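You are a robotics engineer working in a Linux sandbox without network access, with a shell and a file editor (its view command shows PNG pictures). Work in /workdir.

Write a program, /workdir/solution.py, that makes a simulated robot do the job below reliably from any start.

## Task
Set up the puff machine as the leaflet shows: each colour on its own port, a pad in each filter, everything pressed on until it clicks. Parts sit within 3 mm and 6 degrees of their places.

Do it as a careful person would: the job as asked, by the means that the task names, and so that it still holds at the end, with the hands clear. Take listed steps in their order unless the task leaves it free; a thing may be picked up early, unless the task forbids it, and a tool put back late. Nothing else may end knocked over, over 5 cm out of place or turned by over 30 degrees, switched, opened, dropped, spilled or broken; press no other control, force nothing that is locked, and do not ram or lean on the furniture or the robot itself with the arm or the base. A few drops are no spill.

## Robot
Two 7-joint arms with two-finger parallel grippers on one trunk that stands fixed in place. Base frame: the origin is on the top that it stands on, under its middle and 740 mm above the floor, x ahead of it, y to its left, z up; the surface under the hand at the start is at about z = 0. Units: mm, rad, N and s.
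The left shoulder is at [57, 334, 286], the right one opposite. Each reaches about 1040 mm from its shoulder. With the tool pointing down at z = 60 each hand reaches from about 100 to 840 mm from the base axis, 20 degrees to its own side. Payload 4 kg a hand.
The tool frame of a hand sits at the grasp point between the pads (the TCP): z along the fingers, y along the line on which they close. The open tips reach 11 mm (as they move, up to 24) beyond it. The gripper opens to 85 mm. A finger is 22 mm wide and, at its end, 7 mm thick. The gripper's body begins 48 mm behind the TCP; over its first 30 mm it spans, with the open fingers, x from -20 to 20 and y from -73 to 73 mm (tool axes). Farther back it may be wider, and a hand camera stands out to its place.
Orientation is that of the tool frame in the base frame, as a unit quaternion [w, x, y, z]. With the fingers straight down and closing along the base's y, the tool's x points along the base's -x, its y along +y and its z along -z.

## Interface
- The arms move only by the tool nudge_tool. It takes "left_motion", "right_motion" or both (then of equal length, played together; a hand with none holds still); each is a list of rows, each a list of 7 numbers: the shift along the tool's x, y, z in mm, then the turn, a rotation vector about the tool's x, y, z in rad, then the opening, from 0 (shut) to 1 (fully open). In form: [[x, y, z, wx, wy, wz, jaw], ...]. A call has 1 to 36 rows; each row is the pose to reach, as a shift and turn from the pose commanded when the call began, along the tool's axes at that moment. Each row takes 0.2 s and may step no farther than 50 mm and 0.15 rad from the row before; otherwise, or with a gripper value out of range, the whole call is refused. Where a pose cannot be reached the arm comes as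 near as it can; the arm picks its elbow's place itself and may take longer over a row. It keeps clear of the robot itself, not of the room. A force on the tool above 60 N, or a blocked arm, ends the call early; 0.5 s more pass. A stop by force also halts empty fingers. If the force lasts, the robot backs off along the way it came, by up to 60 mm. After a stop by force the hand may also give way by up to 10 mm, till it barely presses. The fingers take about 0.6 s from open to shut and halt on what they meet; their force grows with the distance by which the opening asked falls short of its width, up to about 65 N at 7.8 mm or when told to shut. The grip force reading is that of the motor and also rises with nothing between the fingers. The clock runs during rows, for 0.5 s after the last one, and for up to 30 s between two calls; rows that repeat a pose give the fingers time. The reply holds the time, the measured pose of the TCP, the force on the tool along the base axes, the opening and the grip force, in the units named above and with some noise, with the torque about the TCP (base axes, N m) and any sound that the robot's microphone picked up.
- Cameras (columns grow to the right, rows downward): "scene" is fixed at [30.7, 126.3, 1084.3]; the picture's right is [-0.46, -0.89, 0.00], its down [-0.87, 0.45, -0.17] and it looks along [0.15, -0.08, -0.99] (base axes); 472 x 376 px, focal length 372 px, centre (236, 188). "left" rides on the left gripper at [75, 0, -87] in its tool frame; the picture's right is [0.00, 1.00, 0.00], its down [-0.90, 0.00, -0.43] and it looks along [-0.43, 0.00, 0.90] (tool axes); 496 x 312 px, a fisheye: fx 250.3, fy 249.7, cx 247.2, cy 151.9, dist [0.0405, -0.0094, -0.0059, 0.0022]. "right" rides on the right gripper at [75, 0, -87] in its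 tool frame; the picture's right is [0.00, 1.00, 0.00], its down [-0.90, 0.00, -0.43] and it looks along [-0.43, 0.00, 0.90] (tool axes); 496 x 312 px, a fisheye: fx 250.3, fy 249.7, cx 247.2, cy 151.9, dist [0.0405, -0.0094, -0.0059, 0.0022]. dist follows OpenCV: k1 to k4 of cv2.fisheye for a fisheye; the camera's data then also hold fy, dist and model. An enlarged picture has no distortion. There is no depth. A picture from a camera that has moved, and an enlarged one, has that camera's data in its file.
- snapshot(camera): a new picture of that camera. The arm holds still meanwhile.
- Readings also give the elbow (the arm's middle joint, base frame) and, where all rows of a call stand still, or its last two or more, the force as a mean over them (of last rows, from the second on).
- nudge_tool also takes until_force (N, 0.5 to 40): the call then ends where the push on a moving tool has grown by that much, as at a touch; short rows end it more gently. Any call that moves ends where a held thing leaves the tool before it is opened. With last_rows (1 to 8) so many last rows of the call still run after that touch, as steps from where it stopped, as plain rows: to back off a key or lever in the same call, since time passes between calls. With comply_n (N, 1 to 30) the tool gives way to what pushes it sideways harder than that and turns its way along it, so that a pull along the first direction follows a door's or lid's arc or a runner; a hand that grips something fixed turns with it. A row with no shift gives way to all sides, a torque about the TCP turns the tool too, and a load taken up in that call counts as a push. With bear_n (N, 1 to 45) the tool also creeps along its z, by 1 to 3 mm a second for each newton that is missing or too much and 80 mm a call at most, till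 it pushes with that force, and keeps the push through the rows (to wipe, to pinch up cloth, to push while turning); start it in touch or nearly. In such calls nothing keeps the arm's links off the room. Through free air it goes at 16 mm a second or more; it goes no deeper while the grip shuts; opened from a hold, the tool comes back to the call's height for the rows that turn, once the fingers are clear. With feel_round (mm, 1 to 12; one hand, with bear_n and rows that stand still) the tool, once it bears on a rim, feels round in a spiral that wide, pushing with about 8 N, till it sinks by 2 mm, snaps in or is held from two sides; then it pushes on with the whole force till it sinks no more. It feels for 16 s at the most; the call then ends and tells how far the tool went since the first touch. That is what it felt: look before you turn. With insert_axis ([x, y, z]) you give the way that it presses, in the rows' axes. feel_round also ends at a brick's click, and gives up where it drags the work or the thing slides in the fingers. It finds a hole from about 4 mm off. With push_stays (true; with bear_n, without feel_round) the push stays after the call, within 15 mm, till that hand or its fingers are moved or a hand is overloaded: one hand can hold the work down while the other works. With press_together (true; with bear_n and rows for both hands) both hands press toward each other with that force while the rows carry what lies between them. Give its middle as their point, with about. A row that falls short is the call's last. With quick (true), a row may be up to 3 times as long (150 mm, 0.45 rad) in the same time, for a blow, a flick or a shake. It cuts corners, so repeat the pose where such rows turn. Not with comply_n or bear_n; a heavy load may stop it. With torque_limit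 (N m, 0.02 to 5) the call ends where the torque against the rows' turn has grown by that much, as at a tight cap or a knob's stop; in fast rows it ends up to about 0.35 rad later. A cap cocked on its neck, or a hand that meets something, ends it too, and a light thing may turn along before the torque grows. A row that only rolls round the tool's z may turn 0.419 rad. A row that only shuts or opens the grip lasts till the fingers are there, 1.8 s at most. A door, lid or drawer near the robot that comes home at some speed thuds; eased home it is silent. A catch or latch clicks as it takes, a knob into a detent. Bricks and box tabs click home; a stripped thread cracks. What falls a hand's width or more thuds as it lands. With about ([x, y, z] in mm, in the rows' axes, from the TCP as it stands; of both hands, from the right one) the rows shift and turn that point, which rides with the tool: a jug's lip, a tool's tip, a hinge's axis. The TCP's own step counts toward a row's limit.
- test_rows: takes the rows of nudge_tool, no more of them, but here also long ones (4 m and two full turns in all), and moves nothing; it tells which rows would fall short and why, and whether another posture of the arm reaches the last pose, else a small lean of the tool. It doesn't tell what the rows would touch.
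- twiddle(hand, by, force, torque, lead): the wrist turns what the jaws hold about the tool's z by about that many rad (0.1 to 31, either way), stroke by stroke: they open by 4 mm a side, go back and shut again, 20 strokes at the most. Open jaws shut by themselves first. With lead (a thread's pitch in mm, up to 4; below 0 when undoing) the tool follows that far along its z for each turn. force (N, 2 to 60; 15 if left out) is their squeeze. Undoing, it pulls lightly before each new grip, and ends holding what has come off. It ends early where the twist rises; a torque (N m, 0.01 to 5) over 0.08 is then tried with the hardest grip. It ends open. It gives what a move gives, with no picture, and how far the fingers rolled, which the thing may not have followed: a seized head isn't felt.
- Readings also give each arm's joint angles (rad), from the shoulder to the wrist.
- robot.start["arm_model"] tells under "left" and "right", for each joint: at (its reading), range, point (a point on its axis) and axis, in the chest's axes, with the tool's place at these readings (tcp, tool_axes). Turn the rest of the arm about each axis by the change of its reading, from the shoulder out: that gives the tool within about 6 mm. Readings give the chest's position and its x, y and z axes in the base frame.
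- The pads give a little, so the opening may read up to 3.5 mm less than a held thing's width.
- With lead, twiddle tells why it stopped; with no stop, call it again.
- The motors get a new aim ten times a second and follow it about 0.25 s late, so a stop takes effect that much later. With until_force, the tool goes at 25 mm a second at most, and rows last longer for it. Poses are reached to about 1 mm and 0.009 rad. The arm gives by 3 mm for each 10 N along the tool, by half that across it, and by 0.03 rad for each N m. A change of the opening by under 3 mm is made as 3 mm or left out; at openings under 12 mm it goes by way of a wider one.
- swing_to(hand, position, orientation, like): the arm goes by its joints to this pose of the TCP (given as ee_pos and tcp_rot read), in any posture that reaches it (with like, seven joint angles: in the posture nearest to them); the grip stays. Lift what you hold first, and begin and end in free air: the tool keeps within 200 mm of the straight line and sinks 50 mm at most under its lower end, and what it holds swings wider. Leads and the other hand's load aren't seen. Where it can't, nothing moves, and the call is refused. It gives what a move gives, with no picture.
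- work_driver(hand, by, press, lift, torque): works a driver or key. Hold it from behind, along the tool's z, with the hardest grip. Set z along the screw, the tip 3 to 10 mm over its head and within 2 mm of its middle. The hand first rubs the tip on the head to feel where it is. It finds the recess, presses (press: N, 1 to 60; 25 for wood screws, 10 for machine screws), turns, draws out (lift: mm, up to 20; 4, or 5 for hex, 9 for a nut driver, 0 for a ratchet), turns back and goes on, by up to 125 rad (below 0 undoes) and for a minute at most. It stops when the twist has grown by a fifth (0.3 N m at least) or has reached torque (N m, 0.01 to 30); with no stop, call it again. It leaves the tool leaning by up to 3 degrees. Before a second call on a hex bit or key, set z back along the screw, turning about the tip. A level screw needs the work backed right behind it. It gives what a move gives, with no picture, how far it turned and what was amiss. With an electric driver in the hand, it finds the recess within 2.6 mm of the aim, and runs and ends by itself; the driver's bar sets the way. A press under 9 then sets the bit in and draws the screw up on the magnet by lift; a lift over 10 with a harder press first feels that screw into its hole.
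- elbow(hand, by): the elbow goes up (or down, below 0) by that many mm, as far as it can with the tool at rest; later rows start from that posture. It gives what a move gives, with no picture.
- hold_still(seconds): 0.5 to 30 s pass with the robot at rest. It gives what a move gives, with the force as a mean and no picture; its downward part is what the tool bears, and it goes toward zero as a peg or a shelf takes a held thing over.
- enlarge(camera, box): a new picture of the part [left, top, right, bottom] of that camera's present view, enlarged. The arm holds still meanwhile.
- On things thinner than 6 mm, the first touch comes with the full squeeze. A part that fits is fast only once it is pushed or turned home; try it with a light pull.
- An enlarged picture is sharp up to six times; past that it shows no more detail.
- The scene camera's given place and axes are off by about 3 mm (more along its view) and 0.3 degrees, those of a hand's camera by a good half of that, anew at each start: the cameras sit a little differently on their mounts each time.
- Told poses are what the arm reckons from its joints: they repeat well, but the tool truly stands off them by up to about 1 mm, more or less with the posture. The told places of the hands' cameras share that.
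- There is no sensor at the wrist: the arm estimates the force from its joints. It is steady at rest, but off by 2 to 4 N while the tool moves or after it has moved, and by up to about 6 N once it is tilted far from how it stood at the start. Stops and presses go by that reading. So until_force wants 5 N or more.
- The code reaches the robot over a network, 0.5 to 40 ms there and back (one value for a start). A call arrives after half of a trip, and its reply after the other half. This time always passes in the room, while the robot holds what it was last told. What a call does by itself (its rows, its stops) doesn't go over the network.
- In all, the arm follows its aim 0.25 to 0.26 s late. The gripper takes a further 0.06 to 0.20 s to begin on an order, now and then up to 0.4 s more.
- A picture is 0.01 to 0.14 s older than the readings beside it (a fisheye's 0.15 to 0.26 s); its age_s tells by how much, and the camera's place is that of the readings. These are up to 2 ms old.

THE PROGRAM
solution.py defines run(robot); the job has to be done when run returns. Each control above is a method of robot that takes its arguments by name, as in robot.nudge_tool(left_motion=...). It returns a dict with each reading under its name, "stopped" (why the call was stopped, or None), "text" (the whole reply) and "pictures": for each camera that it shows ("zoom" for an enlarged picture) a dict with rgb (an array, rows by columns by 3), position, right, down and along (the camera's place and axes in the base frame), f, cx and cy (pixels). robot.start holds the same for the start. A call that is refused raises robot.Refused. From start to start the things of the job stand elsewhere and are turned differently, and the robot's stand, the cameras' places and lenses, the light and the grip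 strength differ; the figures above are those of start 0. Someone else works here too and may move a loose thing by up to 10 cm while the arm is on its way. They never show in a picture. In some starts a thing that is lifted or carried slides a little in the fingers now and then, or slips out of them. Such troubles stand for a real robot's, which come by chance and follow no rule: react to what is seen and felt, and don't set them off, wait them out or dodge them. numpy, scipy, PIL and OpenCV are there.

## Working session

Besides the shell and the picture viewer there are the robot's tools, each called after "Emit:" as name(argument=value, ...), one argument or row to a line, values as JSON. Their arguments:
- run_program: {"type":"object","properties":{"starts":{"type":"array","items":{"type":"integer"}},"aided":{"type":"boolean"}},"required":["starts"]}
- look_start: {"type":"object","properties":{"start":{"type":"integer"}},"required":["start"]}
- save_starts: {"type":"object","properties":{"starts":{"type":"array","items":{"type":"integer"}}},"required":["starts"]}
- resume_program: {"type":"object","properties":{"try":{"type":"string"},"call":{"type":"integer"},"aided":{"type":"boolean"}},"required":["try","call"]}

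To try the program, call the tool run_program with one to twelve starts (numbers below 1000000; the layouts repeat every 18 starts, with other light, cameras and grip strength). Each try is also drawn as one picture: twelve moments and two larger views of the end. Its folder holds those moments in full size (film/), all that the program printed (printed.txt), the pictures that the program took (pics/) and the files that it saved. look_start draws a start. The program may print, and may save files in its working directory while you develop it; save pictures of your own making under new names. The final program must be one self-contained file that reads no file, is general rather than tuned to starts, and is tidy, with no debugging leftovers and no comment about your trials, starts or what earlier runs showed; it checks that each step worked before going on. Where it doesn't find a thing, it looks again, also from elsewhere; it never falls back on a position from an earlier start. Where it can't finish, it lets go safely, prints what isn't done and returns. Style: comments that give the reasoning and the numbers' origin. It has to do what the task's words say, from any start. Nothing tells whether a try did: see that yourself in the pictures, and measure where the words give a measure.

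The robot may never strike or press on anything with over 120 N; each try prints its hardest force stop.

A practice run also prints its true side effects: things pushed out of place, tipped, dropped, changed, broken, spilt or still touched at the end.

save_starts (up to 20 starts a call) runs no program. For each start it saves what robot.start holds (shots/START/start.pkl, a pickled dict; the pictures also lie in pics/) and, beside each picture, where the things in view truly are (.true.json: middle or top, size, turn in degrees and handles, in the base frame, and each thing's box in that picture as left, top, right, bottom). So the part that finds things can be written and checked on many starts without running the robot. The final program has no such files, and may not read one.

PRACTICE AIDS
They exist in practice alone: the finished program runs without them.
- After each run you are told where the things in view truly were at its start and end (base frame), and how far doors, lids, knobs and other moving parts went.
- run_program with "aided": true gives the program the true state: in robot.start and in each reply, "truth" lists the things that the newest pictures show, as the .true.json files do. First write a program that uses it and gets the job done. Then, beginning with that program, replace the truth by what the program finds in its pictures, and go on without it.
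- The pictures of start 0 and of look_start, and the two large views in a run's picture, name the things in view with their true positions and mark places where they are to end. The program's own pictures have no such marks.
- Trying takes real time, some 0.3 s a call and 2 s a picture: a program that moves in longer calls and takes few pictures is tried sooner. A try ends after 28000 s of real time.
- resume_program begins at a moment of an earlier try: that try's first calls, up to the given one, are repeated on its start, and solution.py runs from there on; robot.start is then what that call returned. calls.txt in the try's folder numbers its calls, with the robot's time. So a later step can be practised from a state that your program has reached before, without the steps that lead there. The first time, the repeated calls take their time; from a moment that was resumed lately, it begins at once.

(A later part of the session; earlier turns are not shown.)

View /tmp/a.png

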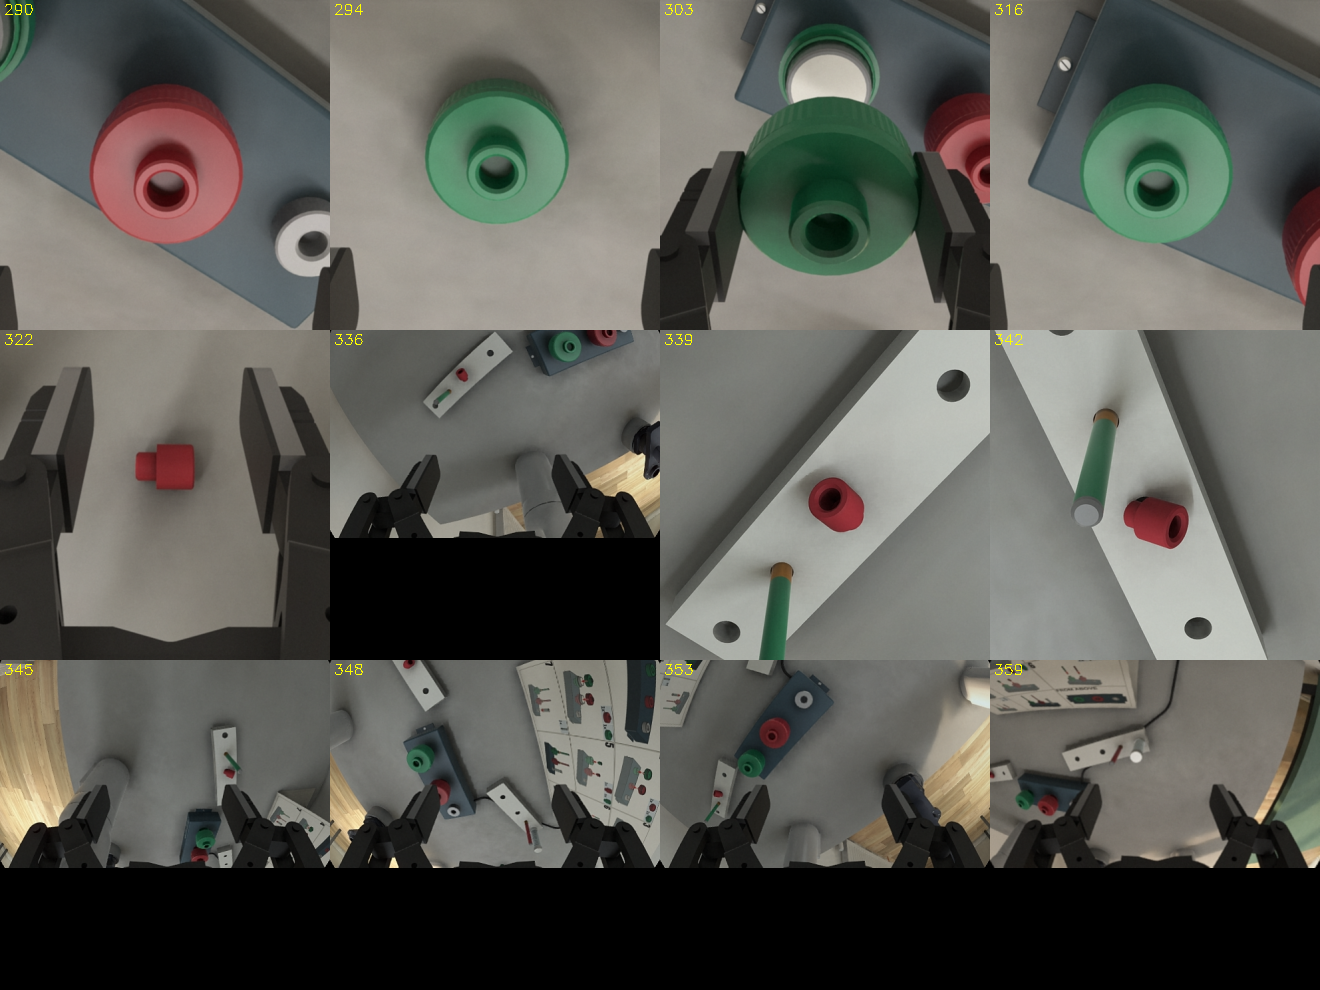

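```bash
cd /workdir; cat src/g_parts.py
```

```text
# ---------------------------------------------------------------- finding and measuring the parts

class Thing:
    """A part or port at a pose. quality tells how well it matched its last picture, 0 to 1."""

    def __init__(self, kind, colour, foot, axis=EZ):
        self.kind, self.colour, self.shape = kind, colour, SHAPES[kind]
        self.foot, self.axis = np.array(foot, float), unit(axis)
        self.quality = 0.0

    def __str__(self):
        return self.kind if self.kind in ("pad", "flow tube") else f"{self.colour} {self.kind}"

    @property
    def middle(self):
        return self.at(self.shape.length / 2)

    @property
    def ends(self):
        return np.array([self.foot, self.at(self.shape.length)])

    @property
    def bottom(self):
        return self.foot[2] + self.shape.lowest(self.axis)

    @property
    def tilt(self):
        return angle(self.axis, EZ)

    def at(self, height):
        return self.foot + height * self.axis

    def put(self, foot, axis):
        other = Thing(self.kind, self.colour, foot, axis)
        other.quality = self.quality
        return other

    def turned(self, axis):
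        """About its middle."""
        return self.put(self.middle - unit(axis) * self.shape.length / 2, axis)

    def lowered(self, floor, view):
        """Shifted along the line of sight till it rests at that height, if one is given."""
        if floor is None:
            return self
        sight = unit(self.middle - view.eye)
        return self.put(self.foot + sight * (floor - self.bottom) / min(sight[2], -0.3), self.axis)

    def rated(self, quality):
        self.quality = float(quality)
        return self

    def carried(self, position, axes):
        """From the tool frame into the base frame."""
        return self.put(position + axes @ self.foot, axes @ self.axis)

    def in_tool(self, position, axes):
        return self.put((self.foot - position) @ axes, self.axis @ axes)

    def solids(self, grown=0.0):
        return [drum(r + grown, low - grown, high + grown, self.foot, frame_of(self.axis))
                for r, low, high in self.shape.drums]

    def hulls(self, drums):
        """For each of the drums, points round both its ends."""
        circle = np.array([level(a) for a in np.arange(24) * np.pi / 12]) @ frame_of(self.axis).T
        return [np.vstack([self.at(low) + r * circle, self.at(high) + r * circle]) for r, low, high in drums]


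def paint(outlines, size):
    """A mask of the convex hulls of lists of pixel positions."""
    mask = np.zeros(size[::-1], np.uint8)
    for pixels in outlines:
        corners = np.round((np.clip(pixels, -3000, 3000) - 0.5) * 8).astype(np.int32)
        cv2.fillConvexPoly(mask, cv2.convexHull(corners), 1, shift=3)
    return mask


def find_edges(thing, view, reach, blockers):
    """Looks for the thing's edges within reach (mm) of where its pose puts them.

    Returns the points in view, the way across each edge, how far that way the picture has it,
    how sure that is (0 to 1) and which points are on the silhouette.
    """
    axes = frame_of(thing.axis)
    local, across, outer = thing.shape.edges((view.eye - thing.foot) @ axes)
    points, across = thing.foot + local @ axes.T, across @ axes.T
    seen = view.frames(points - reach * across) & view.frames(points + reach * across)
    # Starting a little toward the eye, so that what it stands on or in doesn't hide it.
    lifted = points + 1.5 * unit(view.eye - points)
    for side in (-0.7, 0.7):
        seen &= ~blockers.hides(lifted + side * across, view.eye)
    local, points, across, outer = local[seen], points[seen], across[seen], outer[seen]
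    if len(points) == 0:
        return points, across, np.zeros(0), np.zeros(0), outer
    pixel = np.linalg.norm(thing.middle - view.eye) / view.f[0]
    blur = max(0.14, 0.1 * reach, 0.6 * pixel)
    offsets = np.linspace(-1, 1, 61) * (reach + 2.5 * blur)
    cell = offsets[1] - offsets[0]
    profiles = view.sample(view.rgb, points[:, None] + offsets[:, None] * across[:, None])
    slope = ndimage.gaussian_filter1d(profiles, blur / cell, axis=1, order=1) / cell
    # Scaled to the share of the brightness by which a sharp step would change it.
    scale = 2.5 * np.hypot(blur, 1.3 * pixel)
    strength = scale * np.linalg.norm(slope, axis=2) / (np.linalg.norm(profiles, axis=2).mean(axis=1)[:, None] + 25)
    if thing.colour in PAINTS:
        # On the silhouette its own colour has to end; shadows and other things' edges don't do that.
        low, high = thing.shape.painted[0][1], thing.shape.painted[-1][2]
        own = outer & (local[:, 2] >= low) & (local[:, 2] <= high)
        tints = tint(profiles, thing.colour)
        ending = -scale * ndimage.gaussian_filter1d(tints, 2 * blur / cell, axis=1, order=1) / cell
        strength[own] = (0.5 * np.minimum(strength, 0.5) * (0.4 + np.clip(ending / 0.08, 0, 1.6))
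                         + np.maximum(ending, 0) * (reach > 1.5))[own]
    inner = strength[:, 1:-1]
    peaks = (inner > strength[:, :-2]) & (inner >= strength[:, 2:]) & (np.abs(offsets[1:-1]) <= reach)
    k = 1 + (peaks * inner / (1 + (offsets[1:-1] / reach) ** 2)).argmax(axis=1)
    before, peak, after = (strength[np.arange(len(k)), k + d] for d in (-1, 0, 1))
    shift = offsets[k] + cell * np.clip(0.5 * (after - before) / np.maximum(2 * peak - before - after, 1e-6), -1, 1)
    sure = peaks.any(axis=1) * np.clip((peak - 0.02) / 0.07, 0, 1)
    if thing.kind == "pad" and reach > 1.2:     # its faint rim would latch onto its white face, 2.5 mm in
        sure *= np.hypot(local[:, 0], local[:, 1]) < 18
    return points, across, shift, sure, outer


def colour_share(thing, view, blockers):
    """How much of the thing's painted side that is in view shows its colour."""
    points = np.vstack([thing.at(height) + 0.7 * (hull[:24:3] - thing.at(low))
                        for (_, low, high), hull in zip(thing.shape.painted, thing.hulls(thing.shape.painted))
                        for height in np.linspace(low, high, 4)])
    points = points[view.frames(points) & ~blockers.hides(points + 3 * unit(view.eye - points), view.eye)]
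    if len(points) < 4:
        return 1.0
    if thing.kind == "e-cigarette":     # end for end it has the same outline; only its tan foot tells
        ends = thing.at(np.array([[20], [84]]))
        foot, top = tint(view.sample(view.rgb, ends[None])[0], thing.colour)
        if foot > max(top, 0) + 0.1 and view.frames(ends).all():
            return 0.0
    rgb = view.sample(view.rgb, points[None])[0]
    if thing.colour not in PAINTS:
        return float(np.mean(np.maximum(tint(rgb, "red"), tint(rgb, "green")) < 0.15))
    return float(np.mean(tint(rgb, thing.colour) > 0.04))


def fit(thing, view, blockers, reaches=(3, 2, 1.3, 0.9, 0.7), loose=(15, 15, 15), wobble=0.3, floor=None,
        loose_axes=np.eye(3), anchor=None, square_to=None):
    """The pose near the given one whose edges lie on those of the picture, or of a list of them.

    loose (mm, along loose_axes, at the height anchor on its axis) and wobble (rad) tell how well
    the given pose is known; floor is the height that its lowest point rests on, square_to a
    direction that its axis is square to.
    """
    first, anchor = thing, thing.shape.length / 2 if anchor is None else anchor
    views = view if isinstance(view, list) else [view]
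    for reach in reaches:
        edges = [find_edges(thing, each, reach, blockers) for each in views]
        points, across, shift, sure, _ = map(np.concatenate, zip(*edges))
        if sure.sum() < 8:
            return first.put(first.foot, first.axis).rated(0.0)
        # The unknowns: a shift of its middle and a turn about two pivots through that.
        middle, pivots = thing.middle, frame_of(thing.axis)[:, :2]
        rows = np.column_stack([across, np.cross(points - middle, across) @ pivots])
        scaled = loose_axes.T / np.reshape(loose, (3, 1))
        known_rows = np.vstack([scaled @ np.hstack([np.eye(3), np.cross(pivots.T, thing.at(anchor) - middle).T]),
                                np.eye(5)[3:] / wobble])
        known = np.r_[scaled @ (first.at(anchor) - thing.at(anchor)),
                      np.cross(thing.axis, first.axis) @ pivots / wobble]
        if square_to is not None:
            known_rows = np.vstack([known_rows, np.r_[0, 0, 0, np.cross(thing.axis, square_to) @ pivots] / 0.005])
            known = np.r_[known, -thing.axis @ square_to / 0.005]
        if floor is not None:
            rise = [(thing.shape.lowest(turn(0.02 * p) @ thing.axis) - thing.shape.lowest(turn(-0.02 * p) @ thing.axis))
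                    / 0.04 - thing.shape.length / 2 * np.cross(p, thing.axis)[2] for p in pivots.T]
            known_rows = np.vstack([known_rows, np.r_[EZ, rise] / 0.1])
            known = np.r_[known, (floor - thing.bottom) / 0.1]
        change = np.zeros(5)
        for spread in (0.8, 0.4, 0.3, 0.25):
            # Edge points are good to some 0.2 mm, but neighbours err alike: ten count as one.
            weight = sure / (1 + ((shift - rows @ change) / (spread * reach)) ** 2) ** 2 / (10 * 0.2 ** 2)
            change = np.linalg.solve(rows.T @ (weight[:, None] * rows) + known_rows.T @ known_rows,
                                     rows.T @ (weight * shift) + known_rows.T @ known)
        axis = turn(pivots @ change[3:]) @ thing.axis
        thing = thing.put(middle + change[:3] - axis * thing.shape.length / 2, axis)
    # Each picture errs by half a pixel, and its camera's place by some 0.3 mm.
    close = 0.3 * len(views) + 0.5 * np.linalg.norm(thing.middle - views[0].eye) / views[0].f[0]
    matched = sure / (1 + ((shift - rows @ change) / close) ** 4)
    # Edges alone would find a pad in the bore of an empty cup.
    share = min(colour_share(thing, each, blockers) for each in views)
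    return thing.rated(matched.sum() / (len(matched) + 6) * min(share / 0.35, 1))


def polish(thing, view, blockers, floor=None):
    """Fits again from other starts: a disc seen nearly along its axis looks much alike in several
    tilts, and a slender part's sides match wherever along them it lies."""
    for _ in range(3):
        if thing.kind in RODS:
            starts = [thing.put(thing.at(slide), thing.axis) for slide in (0, -4, 4, -8, 8, -12, 12, -16, 16)]
        else:
            sight = unit(view.eye - thing.middle)
            axes = [thing.axis, 2 * (thing.axis @ sight) * sight - thing.axis]
            axes += [turn(0.22 * frame_of(thing.axis) @ level(a)) @ thing.axis for a in np.arange(4) * np.pi / 2]
            starts = [thing.turned(axis) for axis in axes]
        best = max((fit(start.lowered(floor, view), view, blockers, (2, 1.3, 0.9, 0.7), loose=(15, 15, 6), floor=floor)
                    for start in starts), key=lambda each: each.quality)
        if best.quality < thing.quality + 0.015:
            break
        thing = best
    return thing


def floors_under(point, view, things, fixtures):
    """The heights of the table and of the flat tops that a thing seen toward the point may lie on."""
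    def over(height):
        return view.at_height(view.project(point), height + 9)

    floors = {0.0} | {fixture.top for fixture in fixtures if fixture.carries(over(fixture.top))}
    for thing in things:
        top = thing.at(thing.shape.length)
        if thing.shape.radius > 15 and thing.tilt < 0.1 and apart(over(top[2]), top) < thing.shape.radius + 4:
            floors.add(round(top[2]))
    return floors


# The tilts (degrees) in which the short parts can come to rest, alone or leaning on something.
RESTS = {"cup": (0, 17, 35, 90, 163, 180), "cover": (0, 17, 35, 90, 148, 180), "seal": (0, 65, 90, 115, 180),
         "pad": (0, 22, 90)}
RODS = {"e-cigarette": 4.0, "flow tube": 12.0}      # the slender parts, and their feet's height in a block
KINDS = {"red": ("cup", "cover", "seal", "e-cigarette"), "green": ("cup", "cover", "seal", "e-cigarette"),
         "white": ("pad",), "glass": ("flow tube",)}
PAINTS = ("red", "green")


class Patch:
    """A picture round one spot, redrawn square to the line of sight at 1 mm to the pixel."""
    SIZE = 240

    def __init__(self, view, spot):
        self.view, self.spot = view, spot
        self.axes, self.distance = frame_of(unit(spot - view.eye)), np.linalg.norm(spot - view.eye)
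        self.points = self.point(np.dstack(np.meshgrid(*[np.arange(self.SIZE) + 0.5] * 2)))
        self.framed = view.frames(self.points)
        self.rgb = view.sample(view.rgb, self.points)

    def point(self, pixels):
        return self.spot + (pixels - self.SIZE / 2) @ self.axes[:, :2].T

    def project(self, points):
        local = (points - self.view.eye) @ self.axes
        return local[..., :2] / local[..., 2:] * self.distance + self.SIZE / 2

    def silhouette(self, thing, drums=None):
        return paint([self.project(hull) for hull in thing.hulls(drums or thing.shape.painted)], (self.SIZE,) * 2)

    def behind(self, solids):
        """Where the solids hide the spot's height."""
        way = self.points[::2, ::2].reshape(-1, 3) - self.view.eye
        ends = self.view.eye + way * (self.spot[2] - self.view.eye[2]) / np.minimum(way[:, 2:], -1)
        hidden = Space(solids).hides(ends, self.view.eye).reshape(self.SIZE // 2, -1).astype(np.uint8)
        return cv2.dilate(cv2.resize(hidden, (self.SIZE,) * 2), np.ones((5, 5))) > 0

    def shows(self, colour, table):
        """0 to 1: how surely each pixel has the colour. table marks pixels that may be bare table."""
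        if colour != "white":
            return np.clip((tint(self.rgb, colour) - 0.05) / 0.07, 0, 1) * self.framed
        grey = self.rgb.min(axis=2)
        bare = grey[table & (grey > 0.8 * self.rgb.max(axis=2))]
        ground = np.percentile(bare, 60) if len(bare) else 255
        return np.clip((grey / (ground + 1) - 1.06) / 0.08, 0, 1) * self.framed


def guesses(patch, evidence, colour, floors):
    """Slides each short kind's silhouette in each resting pose over the evidence; gives the best few."""
    found, leeway = [], 32
    for kind, floor in itertools.product([kind for kind in KINDS[colour] if kind in RESTS], floors):
        shape = SHAPES[kind]
        centre = (shape.painted[0][1] + shape.painted[-1][2]) / 2
        for tilt in np.radians(RESTS[kind]):
            tried = []
            for heading in np.radians(np.arange(0, 360, 12) if np.sin(tilt) > 0.01 else [0]):
                axis = np.cos(tilt) * EZ + np.sin(tilt) * level(heading)
                height = floor - shape.lowest(axis) + centre * axis[2]
                seen_at = patch.view.at_height(patch.view.project(patch.spot), height)
                mask = patch.silhouette(Thing(kind, colour, seen_at - centre * axis, axis))
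                x, y, w, h = cv2.boundingRect(mask)
                if w == 0:
                    continue
                x0, y0 = max(x - leeway, 0), max(y - leeway, 0)
                scores = cv2.matchTemplate(evidence[y0:y + h + leeway, x0:x + w + leeway],
                                           mask[y:y + h, x:x + w].astype(np.float32), cv2.TM_CCORR)
                _, score, _, (dx, dy) = cv2.minMaxLoc(scores)
                pixel = patch.view.project(patch.point(np.array([x0 + dx - x, y0 + dy - y]) + patch.SIZE / 2))
                tried.append((score, Thing(kind, colour, patch.view.at_height(pixel, height) - centre * axis, axis)))
            tried.sort(key=lambda pair: -pair[0])
            # A silhouette often looks alike from two sides; the edges will tell.
            found += tried[:1] + [pair for pair in tried if angle(pair[1].axis, tried[0][1].axis) > 0.5][:1]
    found.sort(key=lambda pair: -pair[0])
    return [thing for score, thing in found if score > max(0.7 * found[0][0], 40)][:18]


def recognise(view, spot, colour, known, fixtures):
    """The short part of the colour that lies at the spot besides the known things, or None."""
    patch = Patch(view, spot)
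    solids = view.robot_solids + [solid for other in known + fixtures for solid in other.solids()]
    pale = view.robot_solids + [solid for other in fixtures if other.kind != "machine" for solid in other.solids()]
    floors = floors_under(spot, view, known, fixtures)
    hidden = patch.behind(solids)
    shown = patch.shows(colour, patch.framed & ~hidden)
    if colour == "white":
        shown[patch.behind(pale)] = 0
    for thing in known:
        if thing.colour == colour and apart(thing.middle, spot) < 250:
            shown[cv2.dilate(patch.silhouette(thing), np.ones((3, 3))) > 0] = 0
    evidence = np.where(hidden | ~patch.framed, shown, 2.5 * shown - 1.5).astype(np.float32)
    blockers = Space(solids)

    def score(thing):
        return max(evidence[patch.silhouette(thing) > 0].sum(), 0) ** 0.5 * thing.quality * (thing.bottom > -9)

    fitted = [fit(guess, view, blockers, loose=(15, 15, 6)) for guess in guesses(patch, evidence, colour, floors)]
    fitted = sorted((thing for thing in fitted if thing.quality > 0.35), key=score)[-2:]
    best = max((polish(thing, view, blockers) for thing in fitted), key=score, default=None)
    return best if best and best.quality > 0.45 and score(best) > 0 else None


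def coloured(view, colour):
    """Which pixels show the colour."""
    if colour == "white":
        window = min(1 + 2 * int(60 * view.f[0] / view.eye[2]), 255)
        return (lightness(view.rgb, window) > 0.11) & (tint(view.rgb, "blue") > -0.3)
    if colour == "glass":
        # The machine's sheen has that tint too, but is darker than the table; blurred outlines are thin.
        bright = view.rgb[..., 1] > 0.7 * np.percentile(view.rgb[..., 1], 75)
        return ndimage.binary_opening((tint(view.rgb, colour) > 0.11) & bright, np.ones((5, 5)))
    return tint(view.rgb, colour) > 0.13


def blobs(view, colour, known, fixtures):
    """Where a view shows the colour apart from the known things: (point, area in mm^2) each."""
    # The leaflet pictures all the parts, and the blocks are as white as a pad.
    masked = [fixture for fixture in fixtures if fixture.kind in ("leaflet", colour == "white" and "block")]
    free = view.free * view.clear_of([solid for fixture in masked for solid in fixture.solids()] or ROBOT_BASE)
    for thing in known:
        if thing.colour == colour and view.frames(thing.middle, -60):
            margin = 1 + 2 * int(1.5 + 2 * view.f[0] / np.linalg.norm(thing.middle - view.eye))
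            own = paint([view.project(hull) for hull in thing.hulls(thing.shape.drums)], view.size)
            free = free * (1 - cv2.dilate(own, np.ones((margin, margin))))
    _, labels, stats, centres = cv2.connectedComponentsWithStats((coloured(view, colour) * free).astype(np.uint8))

    def stands_out(label):
        """A pad is at least a third lighter than the table right beside it; sheen fades out slowly."""
        grey, own = view.rgb.min(axis=2), (labels == label).astype(np.uint8)
        beside = cv2.dilate(own, np.ones((9, 9))) > cv2.dilate(own, np.ones((3, 3)))
        return np.median(grey[own > 0]) > 1.13 * np.percentile(grey[beside], 70)

    found = []
    for label in range(1, len(stats)):
        _, _, width, height, count = stats[label]
        point = view.at_height(centres[label] + 0.5, 14)
        pixel = np.linalg.norm(point - view.eye) / view.f[0]
        least = 30 if colour in PAINTS else 250
        if count >= 6 and least < count * pixel ** 2 < 8000 and max(width, height) * pixel < 190:
            if colour != "white" or view.fisheye is None or stands_out(label):
                found.append((point, count * pixel ** 2))
    return found


def crossings(sightings, spot):
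    """Where the lines of sight to blobs in two views meet near the spot, the largest blobs first."""
    found = []
    for first, second in itertools.combinations(sightings, 2):
        for (point, area), (other_point, other_area) in itertools.product(first[1], second[1]):
            eyes, rays = np.array([first[0], second[0]]), unit([point - first[0], other_point - second[0]])
            reach = np.linalg.lstsq(rays.T * (1, -1), eyes[1] - eyes[0], rcond=None)[0]
            nearest = eyes + reach[:, None] * rays
            centre = nearest.mean(axis=0)
            if np.linalg.norm(nearest[0] - nearest[1]) < 20 and -10 < centre[2] < 170 and apart(centre, spot) < 110:
                found.append((area * other_area, centre))
    return [centre for _, centre in sorted(found, key=lambda pair: -pair[0])]


def triangulate(kind, colour, views, spot, known, fixtures):
    """The slender part near the spot, from pictures from different sides, or None."""
    solids = [solid for other in known + fixtures for solid in other.solids()]
    blockers = Space(solids + [solid for view in views for solid in view.robot_solids])
    _, low, high = SHAPES[kind].painted[0]
    axes = np.array([np.cos(tilt) * EZ + np.sin(tilt) * level(heading) for tilt in np.radians(np.arange(0, 91, 5))
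                     for heading in np.radians(np.arange(0, 360, 4))])
    # Blurred by about its radius, the colour is strongest along its axis.
    blurs = [0.7 * SHAPES[kind].radius * view.f[0] / np.linalg.norm(spot - view.eye) for view in views]
    shown = [cv2.GaussianBlur(np.float32(coloured(view, colour)), (0, 0), blur) - 0.3
             for view, blur in zip(views, blurs)]
    found = []
    for centre in crossings([(view.eye, blobs(view, colour, known, fixtures)) for view in views], spot)[:3]:
        lines = centre + axes[:, None] * np.linspace(low - high, high - low, 15)[:, None] / 2
        # The line that runs through most of the colour, of all and of those that lie level.
        cover = sum(view.sample(image, lines).mean(axis=1) * np.linalg.norm(np.ptp(view.project(lines), axis=1), axis=1)
                    for view, image in zip(views, shown))
        for k, way in itertools.product({cover.argmax(), (cover - 1e4 * axes[:, 2]).argmax()}, (1, -1)):
            guess = Thing(kind, colour, centre - way * axes[k] * (low + high) / 2, way * axes[k])
            found.append(fit(guess, views, blockers, (6, 4, 3, 2, 1.3, 0.9)))
    found = [polish(thing, views, blockers) for thing in sorted(found, key=lambda thing: -thing.quality)[:4]]
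    found = [thing for thing in found if thing.quality > 0.45 and thing.bottom > -4]
    return max(found, key=lambda thing: thing.quality, default=None)


def calibrate(hand, views, ports):
    """Finds the error of the hand camera's told place together with the ports' places.

    The views are from all round and from two heights: only the true camera place lets each
    port stand at the same spot in all of them. Returns the ports as this hand reckons them.
    """
    ports, error = [port.put(port.foot, EZ) for port in ports], np.zeros(6)
    blockers = [Space(view.robot_solids) for view in views]
    # As the task states: about 2 mm and 0.2 degrees; the ports' places are free.
    firmness = 1 / np.r_[[2.0] * 3, [0.003] * 3, [20.0] * 2 * len(ports)]
    for reach in (6, 4, 2.5, 1.5, 1, 0.8):
        rows, shifts, sures = [], [], []
        for view, blocking in zip(views, blockers):
            view.correct(error)
            for k, port in enumerate(ports):
                points, across, shift, sure, outer = find_edges(port, view, reach, blocking)
                row = np.zeros((len(points), len(firmness)))
                row[:, :3] = -across @ view.axes
                row[:, 3:6] = -np.cross(points - view.eye, across) @ view.axes
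                row[:, 6 + 2 * k:8 + 2 * k] = across[:, :2]
                rows.append(row)
                shifts.append(shift)
                sures.append(sure * (outer | (reach < 2)))
        rows, shift, sure = np.vstack(rows), np.concatenate(shifts), np.concatenate(sures)
        change = np.zeros(len(firmness))
        for spread in (1.0, 0.6, 0.4):
            weight = sure / (1 + ((shift - rows @ change) / (spread * reach)) ** 2) ** 2 / (10 * 0.25 ** 2)
            change = np.linalg.solve(rows.T @ (weight[:, None] * rows) + np.diag(firmness ** 2),
                                     rows.T @ (weight * shift) - firmness ** 2 * np.r_[error, 0 * change[6:]])
        error = error + change[:6]
        for port, step in zip(ports, change[6:].reshape(-1, 2)):
            port.foot[:2] += step
    matched = (sure * (np.abs(shift - rows @ change) < 0.5)).sum() / max(len(sure), 1)
    if matched < 0.4:
        raise Trouble(f"the ports match only {matched:.0%} of their edges in the {hand.side} camera")
    hand.camera_error = error
    return [port.rated(matched) for port in ports]
```

```bash
cd /workdir; cat src/b_shapes.py; cat dev/state.py; cat /tmp/c.py; cat dev/flips.py; cat dev/sub.py; ls runs | tr '\n' ' '
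```

```text
# ---------------------------------------------------------------- what the things look like

class Shape:
    """A body of revolution.

    outline: (radius, height) corners from the axis at the foot round to the axis at the top.
    marks: those rings that show as clear edges inside the silhouette.
    drums: (radius, from, to) cylinders that enclose it, for clearances.
    painted: the cylinders that show its colour, if not all do.
    """
    CELL = 0.1

    def __init__(self, outline, marks, drums, painted=None):
        self.outline, self.drums, self.painted = np.array(outline, float), drums, painted or drums
        self.radius, self.length = self.outline.max(axis=0)
        self.solid = np.zeros((int(self.length / self.CELL) + 4, int(self.radius / self.CELL) + 3), np.uint8)
        cv2.fillPoly(self.solid, [np.round(self.outline / self.CELL + (0, 1)).astype(np.int32)], 1)
        rings = sorted({ring for ring in outline if ring[0] > 0} | set(marks))
        points = []
        for r, h in rings:
            count = int(20 + 2.2 * r)
            points += [(r, h, 2 * np.pi * (k + 0.5) / count, (r, h) in marks) for k in range(count)]
        self.rings = np.array(points)
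        # Outer walls show as straight edges where the view grazes them.
        self.walls = np.array([(r0, h) for (r0, h0), (r1, h1) in zip(outline, outline[1:])
                               if r0 == r1 > 0 and h1 - h0 > 3 for h in np.arange(h0 + 1, h1 - 0.5, 1.5)])

    def contains(self, points):
        column = (np.hypot(points[..., 0], points[..., 1]) / self.CELL + 0.5).astype(int)
        row = (points[..., 2] / self.CELL + 1.5).astype(int)
        return self.solid[np.clip(row, 0, len(self.solid) - 1), np.minimum(column, self.solid.shape[1] - 1)] > 0

    def edges(self, eye):
        """Edges seen from the eye (all in the shape's own frame).

        Gives their points, their directions across edge and view (outward on the silhouette),
        and which of them lie on the silhouette.
        """
        r, h, around, marked = self.rings.T
        points = np.column_stack([r * np.cos(around), r * np.sin(around), h])
        along = np.column_stack([-np.sin(around), np.cos(around), 0 * h])
        r, h = self.walls.T
        off_axis = np.hypot(eye[0], eye[1])
        r, h = r[r < off_axis - 3], h[r < off_axis - 3]
        for side in (-1, 1):
            around = np.arctan2(eye[1], eye[0]) + side * np.arccos(r / off_axis)
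            points = np.vstack([points, np.column_stack([r * np.cos(around), r * np.sin(around), h])])
            along = np.vstack([along, np.tile(EZ, (len(r), 1))])
            marked = np.r_[marked, np.ones(len(r))]
        to_eye = unit(eye - points)
        across = unit(np.cross(along, to_eye))
        steps = np.r_[0:2:0.4, 2:12:1.0, 12:60:2.5]
        front, behind = [], []
        for side in (-0.25, 0.25):
            beside = (points + side * across)[:, None]
            front.append(self.contains(beside + steps[2:, None] * to_eye[:, None]).any(axis=1))
            behind.append(self.contains(beside - steps[:, None] * to_eye[:, None]).any(axis=1))
        free = [~(f | b) for f, b in zip(front, behind)]
        outer = free[0] != free[1]
        keep = outer | ((marked > 0) & ~(front[0] & front[1]))
        across[free[0]] *= -1
        return points[keep], across[keep], outer[keep]

    def lowest(self, axis):
        """Height of its lowest point over the foot when it points along the axis."""
        return float((self.outline[:, 1] * axis[2] - self.outline[:, 0] * np.hypot(*axis[:2])).min())


# All measured on calibrated, enlarged pictures and checked against the finger gap.
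SHAPES = {
    "cup": Shape([(0, 0), (5.3, 0), (5.9, 0.6), (5.9, 12), (23.3, 12), (24.95, 13.6), (24.95, 23.2), (22.5, 23.2),
                  (22.5, 28.1), (21.4, 29), (20.1, 29), (20.1, 23.9), (0, 23.9)],
                 [(20.1, 29), (3, 23.9), (22.5, 26.2), (5.3, 0)], [(6, 0, 12), (25, 12, 23), (22.5, 23, 29)]),
    "pad": Shape([(0, 0), (19.2, 0), (19.95, 0.7), (19.95, 12.8), (19, 14), (0, 14)],
                 [(17.5, 14), (17.5, 0)], [(20, 0, 14)], painted=[(17.5, 13.9, 14)]),
    "cover": Shape([(0, 14), (22.9, 14), (22.9, 0), (26.15, 0), (26.15, 17), (24.3, 19), (10.5, 19),
                    (10.5, 28.3), (9.9, 29), (7.3, 29), (6.3, 27.8), (6.3, 19), (0, 19)],
                   [(6.3, 27.8), (10.5, 28.3), (22.9, 0)], [(26.4, 0, 19), (10.6, 19, 29)]),
    "seal": Shape([(0, 0), (5.2, 0), (5.9, 0.75), (5.9, 9), (9.42, 9), (9.42, 24.4), (8.75, 25), (5.5, 25),
                   (4.45, 24), (4.45, 11), (0, 11)],
                  [(4.45, 24)], [(6, 0, 9), (9.5, 9, 25)]),
    "e-cigarette": Shape([(0, 0), (4, 0), (4.7, 0.7), (4.7, 103.3), (4, 104), (0, 104)],
                         [(4.7, 30), (4.7, 101)], [(4.7, 0, 104)], painted=[(4.7, 30, 101)]),
    "flow tube": Shape([(0, 0), (5.3, 0), (5.9, 0.6), (5.9, 12), (10.87, 12), (10.87, 22), (10.05, 22), (10.05, 82),
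                        (10.87, 82), (10.87, 91), (10, 92), (0, 92)],
                       [(10, 92), (10.87, 82), (10.05, 22)], [(6, 0, 12), (11, 12, 92)], painted=[(7, 22, 82)]),
    "port": Shape([(0, 0), (15.9, 0), (15.9, 13), (14.9, 14), (7.35, 14), (6.15, 12.8), (6.15, 2), (0, 2)],
                  [(6.15, 12.8)], [(16, 0, 14)]),
}
# states(run): the saved states; job_at(run,state): a Job as it was then; job.robot replays from there
exec(open('/workdir/dev/grab.py').read())
def states(run): return pickle.load(open(f'/workdir/runs/{run}/states.pkl','rb'))
mk=lambda t:Thing(t[0],'glass' if t[0]=='flow tube' else t[1],*t[2:4]).rated(t[4])
def job_at(run,d,fake=None):
    fake=fake or Fake(run); fake.k=d['k']-1; job=Job(fake); job.fake=fake
    for k,p,s in d['fix']: x=Fixture(k,p); x.size=s; job.fixtures.append(x)
    job.loose=[mk(t) for t in d['loose']]; job.stacks={c:[mk(t) for t in s] for c,s in d['stacks'].items()}; job.indoors=d['indoors']; job.table_axes=d['axes']
    job.rests=dict(zip(job.hands,d['rests'])); job.hands[0].readings.update(d['readings']); job.last_seen=dict(d['last_seen'])
    for h,(e,c),(l,o,hold) in zip(job.hands,d['cams'],d['loads']):
        h.camera_error,h.colour_cast=e,c; h.load=l and mk(l); h.opening=o; h.hold=hold and Hold(mk(hold[0]),*hold[1:])
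    for h,b in zip(job.hands,d.get('bias',())): h.bias=b
    return job
def view_at(job,k):
    r=job.fake.reply(k); h=job.hands[r['args']['camera']=='right']
    v=View(list(r['pictures'].values())[0],h,h.solids_in_own_view()+job.other(h).solids()+ROBOT_BASE); v.truth=r.get('truth',[]); return v
def true_name(th):
    name={'cup':'filter cup','cover':'filter cover'}.get(th.kind,th.kind); return {'pad':'filter pad','flow tube':'flow tube'}.get(th.kind,f'{th.colour} {name}')
def versus(th,truth):
    T=[t for t in truth if t['name']==true_name(th)]; s=f'q{th.quality:.2f} tilt {np.degrees(th.tilt):.1f}'
    if not T: return s
    t=min(T,key=lambda t:np.linalg.norm(t['centre']-th.middle)); return s+f"/{t['tilt']} d{(th.middle-t['centre']).round(1).tolist()}"
exec(open('/workdir/dev/bare.py').read())
run='020_start13'; R='029_start7033'
d=[d for d in states(run) if d['name']=='attempt' and d['args']==['cup','green']][0]; job=job_at(run,d)
job.loose=[t for t in job.loose if str(t)!='green cup']
h=job.hands[0]; h.camera_error=np.zeros(6); h.colour_cast=np.ones(3)
for n,px in ((179,(248,240)),(193,(100,470)),(198,(240,255)),(223,(258,290)),(266,(248,245)),(271,(248,248)),(275,(248,248)),(331,(248,258))):
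    v=bare_view(R,n,h); print(n,'tool',h.pose[0].round(),h.pose[1][:,2].round(2),h.pose[1][:,1].round(2),'eye',v.eye.round())
    spot=v.at_height(np.array(px,float),20 if n<250 else 65); t=recognise(v,spot,'green',job.things(),job.fixtures); print('   ',say(t))
    if t: print('    rested',say(job.rested(t,v)))
# flips.py k n: for each logged close look at a short part, the right fit against the flipped one
import os
exec(open('/workdir/dev/bare.py').read())
def count(t,v,b): return len(find_edges(t,v,0.7,b)[0])
def flipped(t):
    r,lo,hi=max(t.shape.drums); c=(lo+hi)/2
    return t.put(t.at(2*c),-t.axis)
out=[]
runs=[os.path.basename(d) for d in sorted(glob.glob('/workdir/runs/02[0-8]_*')) if os.path.exists(d+'/states.pkl')][int(sys.argv[1])::int(sys.argv[2])]
for run in runs:
    fake=Fake(run)
    for d in states(run):
        if d['name']!='measure' or d['args'][0][0] not in('cup','cover','seal'): continue
        job=job_at(run,d,fake); v=view_at(job,d['k']-1); th=min(job.loose,key=lambda t:np.linalg.norm(t.foot-d['args'][0][2]))
        b=Space(v.robot_solids+job.solids([th]))
        seen=job.rested(fit(th,v,b,(4,3,2,1.3,.9,.7),loose=(8,8,3)),v,[th])
        if seen.quality<.5: continue
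        f=job.rested(fit(flipped(seen),v,b,(4,3,2,1.3,.9,.7),loose=(8,8,3)),v,[th])
        T=[t for t in v.truth if t['name']==true_name(th)]
        out.append((run,d['k'],th.kind,T[0]['tilt'] if T else None,np.degrees(seen.tilt),seen.quality,count(seen,v,b),np.degrees(f.tilt),f.quality,count(f,v,b),np.degrees(angle(seen.axis,v.eye-seen.middle))))
        pickle.dump(out,open(f'/tmp/flips{sys.argv[1]}.pkl','wb'))
def sub(f,a,b,n=1):
    f='/workdir/'+f; s=open(f).read(); assert s.count(a)==n,(f,a,s.count(a)); open(f,'w').write(s.replace(a,b))
def between(f,a,b,new):
    f='/workdir/'+f; s=open(f).read(); i=s.index(a); j=s.index(b,i) if b else len(s); open(f,'w').write(s[:i]+new+s[j:])
002_start2 003_start0 004_start0 005_start0 006_start0 007_start0 008_start0 009_start0 010_start0 010_start13 010_start2 011_start13 011_start2 012_start1 013_start2 013_start3 013_start4 013_start5 013_start6 013_start8 014_start0 014_start5 015_start1 015_start2 015_start3 015_start5 016_start0 017_start0 018_start1 018_start2 018_start3 018_start5 019_start1 019_start2 019_start3 019_start5 020_start1 020_start13 020_start17 020_start2 020_start6 020_start8 021_start0 021_start4 021_start7 021_start9 022_start10 022_start11 022_start12 022_start14 022_start15 022_start16 022_start17 022_start7 022_start9 023_start12 023_start16 023_start7 023_start9 024_start100 024_start1009 024_start1110 024_start1211 024_start201 024_start302 024_start403 024_start504 024_start605 024_start706 024_start807 024_start908 025_start12 025_start16 025_start7 025_start908 026_start2000 026_start2004 026_start2006 026_start2007 026_start2011 026_start2014 026_start2015 026_start3032 026_start3050 026_start4001 026_start4017 026_start5009 027_start6012 027_start6013 027_start6014 027_start6016 027_start6018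 027_start6019 027_start6022 027_start6023 027_start6024 027_start6026 027_start6027 027_start6028 028_start6018 028_start6026 029_start7021 029_start7022 029_start7023 029_start7025 029_start7026 029_start7028 029_start7029 029_start7033 029_start7036 029_start7037 029_start7039 029_start7042 
```

```bash
cd /workdir; cat dev/grab.py; cat src/e_view.py; grep -n "class Fixture" -A62 src/f_fixtures.py; cat src/c_solids.py | sed -n 1,60p
```

```text
# rebuilds Views of a logged run without replaying the program: views(run) -> {call: View}
exec(open('/workdir/dev/lib.py').read()); exec(open('/workdir/dev/replay.py').read())
import re,ast
def run_views(run,errors=None):
    fake=Fake(run); rd=dict(fake.log[0]); hands={s:Hand(None,rd,s) for s in('left','right')}
    if errors is None:
        line=open(fake.dir+'/trace.txt').readline(); errors=ast.literal_eval(re.search(r'\[\[.*?\]\]',line).group(0))
    for h,e in zip(hands.values(),errors): h.camera_error=np.array(e)
    V={}
    for k,r in enumerate(fake.log):
        rd.update({a:b for a,b in r.items() if a!='pictures'})
        if k in fake.files:
            h=hands[r['args']['camera']]; o=hands['left' if h.side=='right' else 'right']
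            pic=list(fake.reply(k)['pictures'].values())[0]
            v=View(pic,h,h.solids_in_own_view()+o.solids()+ROBOT_BASE); v.truth=r.get('truth',[]); v.pose=h.pose; v.gap=h.gap; V[k]=v
    for h in hands.values():
        vs=[v for v in V.values() if v.hand is h]; Survey.balance(h,[v for v in vs if v.fisheye is not None][:4])
        for v in vs: v.balance(h.colour_cast)
    return V,fake
def thing_of(t):
    n=t['name']; kind={'filter cup':'cup','filter cover':'cover','filter pad':'pad'}.get(n.replace('red ','').replace('green ',''),n.replace('red ','').replace('green ',''))
    if kind not in SHAPES: return None
    col=n.split()[0] if n.split()[0] in('red','green') else 'white'
    return Thing(kind,col,np.array(t['centre'])-SHAPES[kind].length/2*EZ)


# ---------------------------------------------------------------- pictures

class View:
    """A picture with its camera. Pixel k spans k..k+1, as in the robot's camera data."""

    def __init__(self, picture, hand, robot_solids):
        self.picture, self.hand, self.robot_solids = picture, hand, robot_solids
        self.f = np.array([picture["f"], picture.get("fy", picture["f"])])
        self.centre = np.array([picture["cx"], picture["cy"]])
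        self.size = np.array(picture["rgb"].shape[1::-1])
        self.fisheye = np.array(picture["dist"]) if "dist" in picture else None
        self.correct(hand.camera_error)
        self.balance(hand.colour_cast)

    def correct(self, error):
        told = np.column_stack([self.picture[name] for name in ("right", "down", "along")])
        self.eye = self.picture["position"] + told @ error[:3]
        self.axes = told @ turn(error[3:])

    def balance(self, cast):
        raw = cv2.GaussianBlur(self.picture["rgb"].astype(np.float32), (0, 0), 0.8)
        rgb = raw / cast.astype(np.float32)
        # A channel that is clipped at 255 is truly brighter: as bright as the brightest, on white.
        self.rgb = rgb + np.clip((raw - 244) / 8, 0, 1) * (rgb.max(axis=2, keepdims=True) - rgb)

    def _bent(self, off_axis):
        return off_axis * np.polyval(np.r_[self.fisheye[::-1], 1], off_axis ** 2)

    def project(self, points):
        local = (points - self.eye) @ self.axes
        if self.fisheye is None:
            return self.centre + self.f * local[..., :2] / np.maximum(local[..., 2:], 1e-3)
        radius = np.maximum(np.hypot(local[..., :1], local[..., 1:2]), 1e-9)
        # Past 75 degrees, beyond the picture's corners, the lens polynomial would fold back.
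        bent = self._bent(np.minimum(np.arctan2(radius, local[..., 2:]), 1.3))
        return self.centre + self.f * local[..., :2] * bent / radius

    def rays(self, pixels):
        flat = (np.asarray(pixels, float) - self.centre) / self.f
        if self.fisheye is not None:
            bent, grid = np.maximum(np.linalg.norm(flat, axis=-1, keepdims=True), 1e-9), np.linspace(0, 1.3, 200)
            flat = flat / bent * np.tan(np.interp(bent, self._bent(grid), grid))
        return unit(np.concatenate([flat, np.ones_like(flat[..., :1])], axis=-1) @ self.axes.T)

    def at_height(self, pixels, height):
        rays = self.rays(pixels)
        return self.eye + rays * (height - self.eye[2]) / np.minimum(rays[..., 2:], -0.05)

    def frames(self, points, border=2):
        pixels = self.project(points)
        return ((pixels > border) & (pixels < self.size - border)).all(axis=-1)

    def sample(self, image, points):
        """The image's values where the points (rows by columns by 3) fall; 0 outside."""
        pixels = (self.project(points) - 0.5).astype(np.float32)
        return cv2.remap(image, pixels, None, cv2.INTER_LINEAR)

    def free(self):
        return self.clear_of(self.robot_solids)

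    def clear_of(self, solids):
        """1 where the picture shows none of the solids, else 0 (judged on every third pixel)."""
        grid = np.stack(np.meshgrid(*(np.arange(1.5, n, 3) for n in self.size)), axis=-1)
        hidden = Space(solids).hides(self.eye + 2500 * self.rays(grid).reshape(-1, 3), self.eye)
        hidden = cv2.dilate(hidden.reshape(grid.shape[:2]).astype(np.uint8), np.ones((3, 3)))
        return 1 - cv2.resize(hidden, tuple(self.size), interpolation=cv2.INTER_NEAREST).astype(np.float32)


def tint(rgb, colour):
    """How strongly balanced pixels show a colour, whatever their brightness; grey gives 0 or less."""
    r, g, b = np.moveaxis(rgb, -1, 0)
    if colour == "red":         # wood and tan have more green than blue
        return (r - g - 1.5 * np.maximum(g - b, 0)) / (r + 12)
    if colour == "green":
        return (g - np.maximum(r, b)) / (g + 12)
    blue = (np.minimum(g, b) - r - 2 * np.maximum(g - b, 0)) / (g + 12)
    # The flow tube's glass has 0.05 of it, the table 0.01 at most and the machine over 0.15.
    return 7 * np.minimum(blue - 0.008, 0.14 - blue) if colour == "glass" else blue


def lightness(rgb, window):
    """Log of how much whiter each pixel is than most of the window round it."""
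    grey = rgb.min(axis=2)
    ground = cv2.medianBlur(np.clip(grey, 0, 255).astype(np.uint8), window)
    return np.log((grey + 4) / (ground + np.float32(4)))
13:class Fixture:
14-    """A large thing that stays on the table, at a place (x, y, yaw)."""
15-
16-    def __init__(self, kind, place):
17-        self.kind, self.place = kind, np.array(place, float)
18-        self.origin, self.axes = np.r_[place[:2], 0], about_z(place[2])
19-        self.size = (MACHINE if kind == "machine" else BLOCK).astype(float)
20-        self.top = float(self.size[2])
21-
22-    def carries(self, point):
23-        """Whether its flat top is under the point."""
24-        return self.kind != "leaflet" and bool((np.abs((point - self.origin) @ self.axes)[:2] < self.size[:2]).all())
25-
26-    def corners(self):
27-        """Points on the table that it surely covers."""
28-        xs, ys = ((-200, 200), (0, 150)) if self.kind == "leaflet" else np.outer(self.size[:2], (-1, 1))
29-        return self.origin + np.array(list(itertools.product(xs, ys, [0]))) @ self.axes.T
30-
31-    def solids(self):
32-        local = [box(self.size * (-1, -1, 0), self.size)]
33-        if self.kind == "machine":          # the tabs that it is screwed down by
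34-            local.append(box((-self.size[0] - 11, -24, 0), (self.size[0] + 11, 24, 5)))
35-        if self.kind == "leaflet":          # board and stand, with spare room: it is placed less exactly
36-            local = [box((-216, 0, -12), (216, 303, 6), axes=BOARD_AXES), box((-216, 80, 0), (216, 195, 130))]
37-        return moved(local, self.origin, self.axes)
38-
39-
40-def table_grid(cell):
41-    """Points of the table's plane as far as the arms reach, x down the rows."""
42-    x, y = np.meshgrid(np.arange(-100, 1150, cell), np.arange(-900, 900, cell), indexing="ij")
43-    return np.dstack([x, y, 0 * x])
44-
45-
46-def mosaic(views, images, points, masks=None):
47-    """The mean of what the views show at the points; near views count most."""
48-    total, weight = 0, 1e-9
49-    for k, (view, image) in enumerate(zip(views, images)):
50-        seen = view.sample(view.free if masks is None else masks[k], points) > 0.99
51-        seen = seen * 300 / np.linalg.norm(points - view.eye, axis=-1)
52-        total, weight = total + seen ** 2 * view.sample(image, points), weight + seen ** 2
53-    return (total / weight).astype(np.float32)
54-
55-
56-def rim(half_x, half_y, grown, spacing):
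57-    """Points round a rectangle, pushed outward by grown; their order doesn't depend on that."""
58-    xs, ys = (np.linspace(-half + 4, half - 4, int(2 * half / spacing) + 1) for half in (half_x, half_y))
59-    return np.array([(x, side * (half_y + grown), 0) for x in xs for side in (-1, 1)]
60-                    + [(side * (half_x + grown), y, 0) for y in ys for side in (-1, 1)])
61-
62-
63-def face(half_x, half_y, spacing):
64-    return np.array([(x, y, 0) for x in np.arange(-half_x + 4, half_x - 3, spacing)
65-                     for y in np.arange(-half_y + 4, half_y - 3, spacing)])
66-
67-
68-def scan(views, images, inside, outside, yaws, cell, masks=None):
69-    """For each yaw and table cell: how much more the images show inside a pattern than outside."""
70-    grid = table_grid(cell)
71-    points = np.vstack([inside, outside])
72-    weights = np.r_[np.full(len(inside), 1 / len(inside)), np.full(len(outside), -1 / len(outside))]
73-    reach = int(np.hypot(points[:, 0], points[:, 1]).max() / cell) + 2
74-    scores = np.zeros((len(yaws), *grid.shape[:2]), np.float32)
75-    heights = points[:, 2].round()


# ---------------------------------------------------------------- room taken up by things and arms

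def box(low, high, origin=np.zeros(3), axes=np.eye(3), round_=False):
    """A solid between two corners in the given frame; a round one is a drum about its z."""
    low, high = np.array(low, float), np.array(high, float)
    return origin + axes @ (low + high) / 2, axes, (high - low) / 2, round_


def drum(radius, low, high, origin=np.zeros(3), axes=np.eye(3)):
    return box((-radius, -radius, low), (radius, radius, high), origin, axes, True)


def rod(start, end, radius):
    return drum(radius, 0, np.linalg.norm(end - start), start, frame_of(unit(end - start)))


def moved(solids, origin, axes):
    return [(origin + axes @ middle, axes @ own, half, round_) for middle, own, half, round_ in solids]


class Space:
    """Solids to measure distances to."""

    def __init__(self, solids):
        self.middle, self.axes, self.half, self.round = (np.array(column) for column in zip(*solids))

    def _distances(self, points, which):
        local = np.abs((points[None] - self.middle[which, None]) @ self.axes[which])
        out = local - self.half[which, None]
        round_ = self.round[which]
        out[round_, :, 0] = np.hypot(local[round_, :, 0], local[round_, :, 1]) - self.half[which][round_, :1]
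        out[round_, :, 1] = -1e3
        return np.linalg.norm(np.maximum(out, 0), axis=2) + np.minimum(out.max(axis=2), 0)

    def distance(self, points, cap):
        """Each point's distance to the nearest solid (below 0 inside), at most cap."""
        middle = points.mean(axis=0, keepdims=True)
        spread = np.linalg.norm(points - middle, axis=1).max()
        near = np.flatnonzero(self._distances(middle, np.arange(len(self.half)))[:, 0] < spread + cap)
        if len(near) == 0:
            return np.full(len(points), float(cap))
        return np.minimum(self._distances(points, near).min(axis=0), cap)

    def hides(self, points, eye):
        """Which of the points lie behind a solid as seen from the eye."""
        start = (points[None] - self.middle[:, None]) @ self.axes
        way = (eye - points)[None] @ self.axes
        way[np.abs(way) < 1e-6] = 1e-6
        half = self.half[:, None]
        first, last = np.sort([(-half - start) / way, (half - start) / way], axis=0)
        first, last = np.maximum(first.max(axis=2), 0), np.minimum(last.min(axis=2), 1)
        # A drum is met if the stretch through its box comes near enough to its axis.
        nearest = np.clip(-(start * way)[..., :2].sum(axis=2) / (way[..., :2] ** 2).sum(axis=2), first, last)
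        off_axis = np.linalg.norm((start + nearest[..., None] * way)[..., :2], axis=2)
        return ((first < last) & (~self.round[:, None] | (off_axis < half[..., 0]))).any(axis=0)


def skin(solids, spacing):
```

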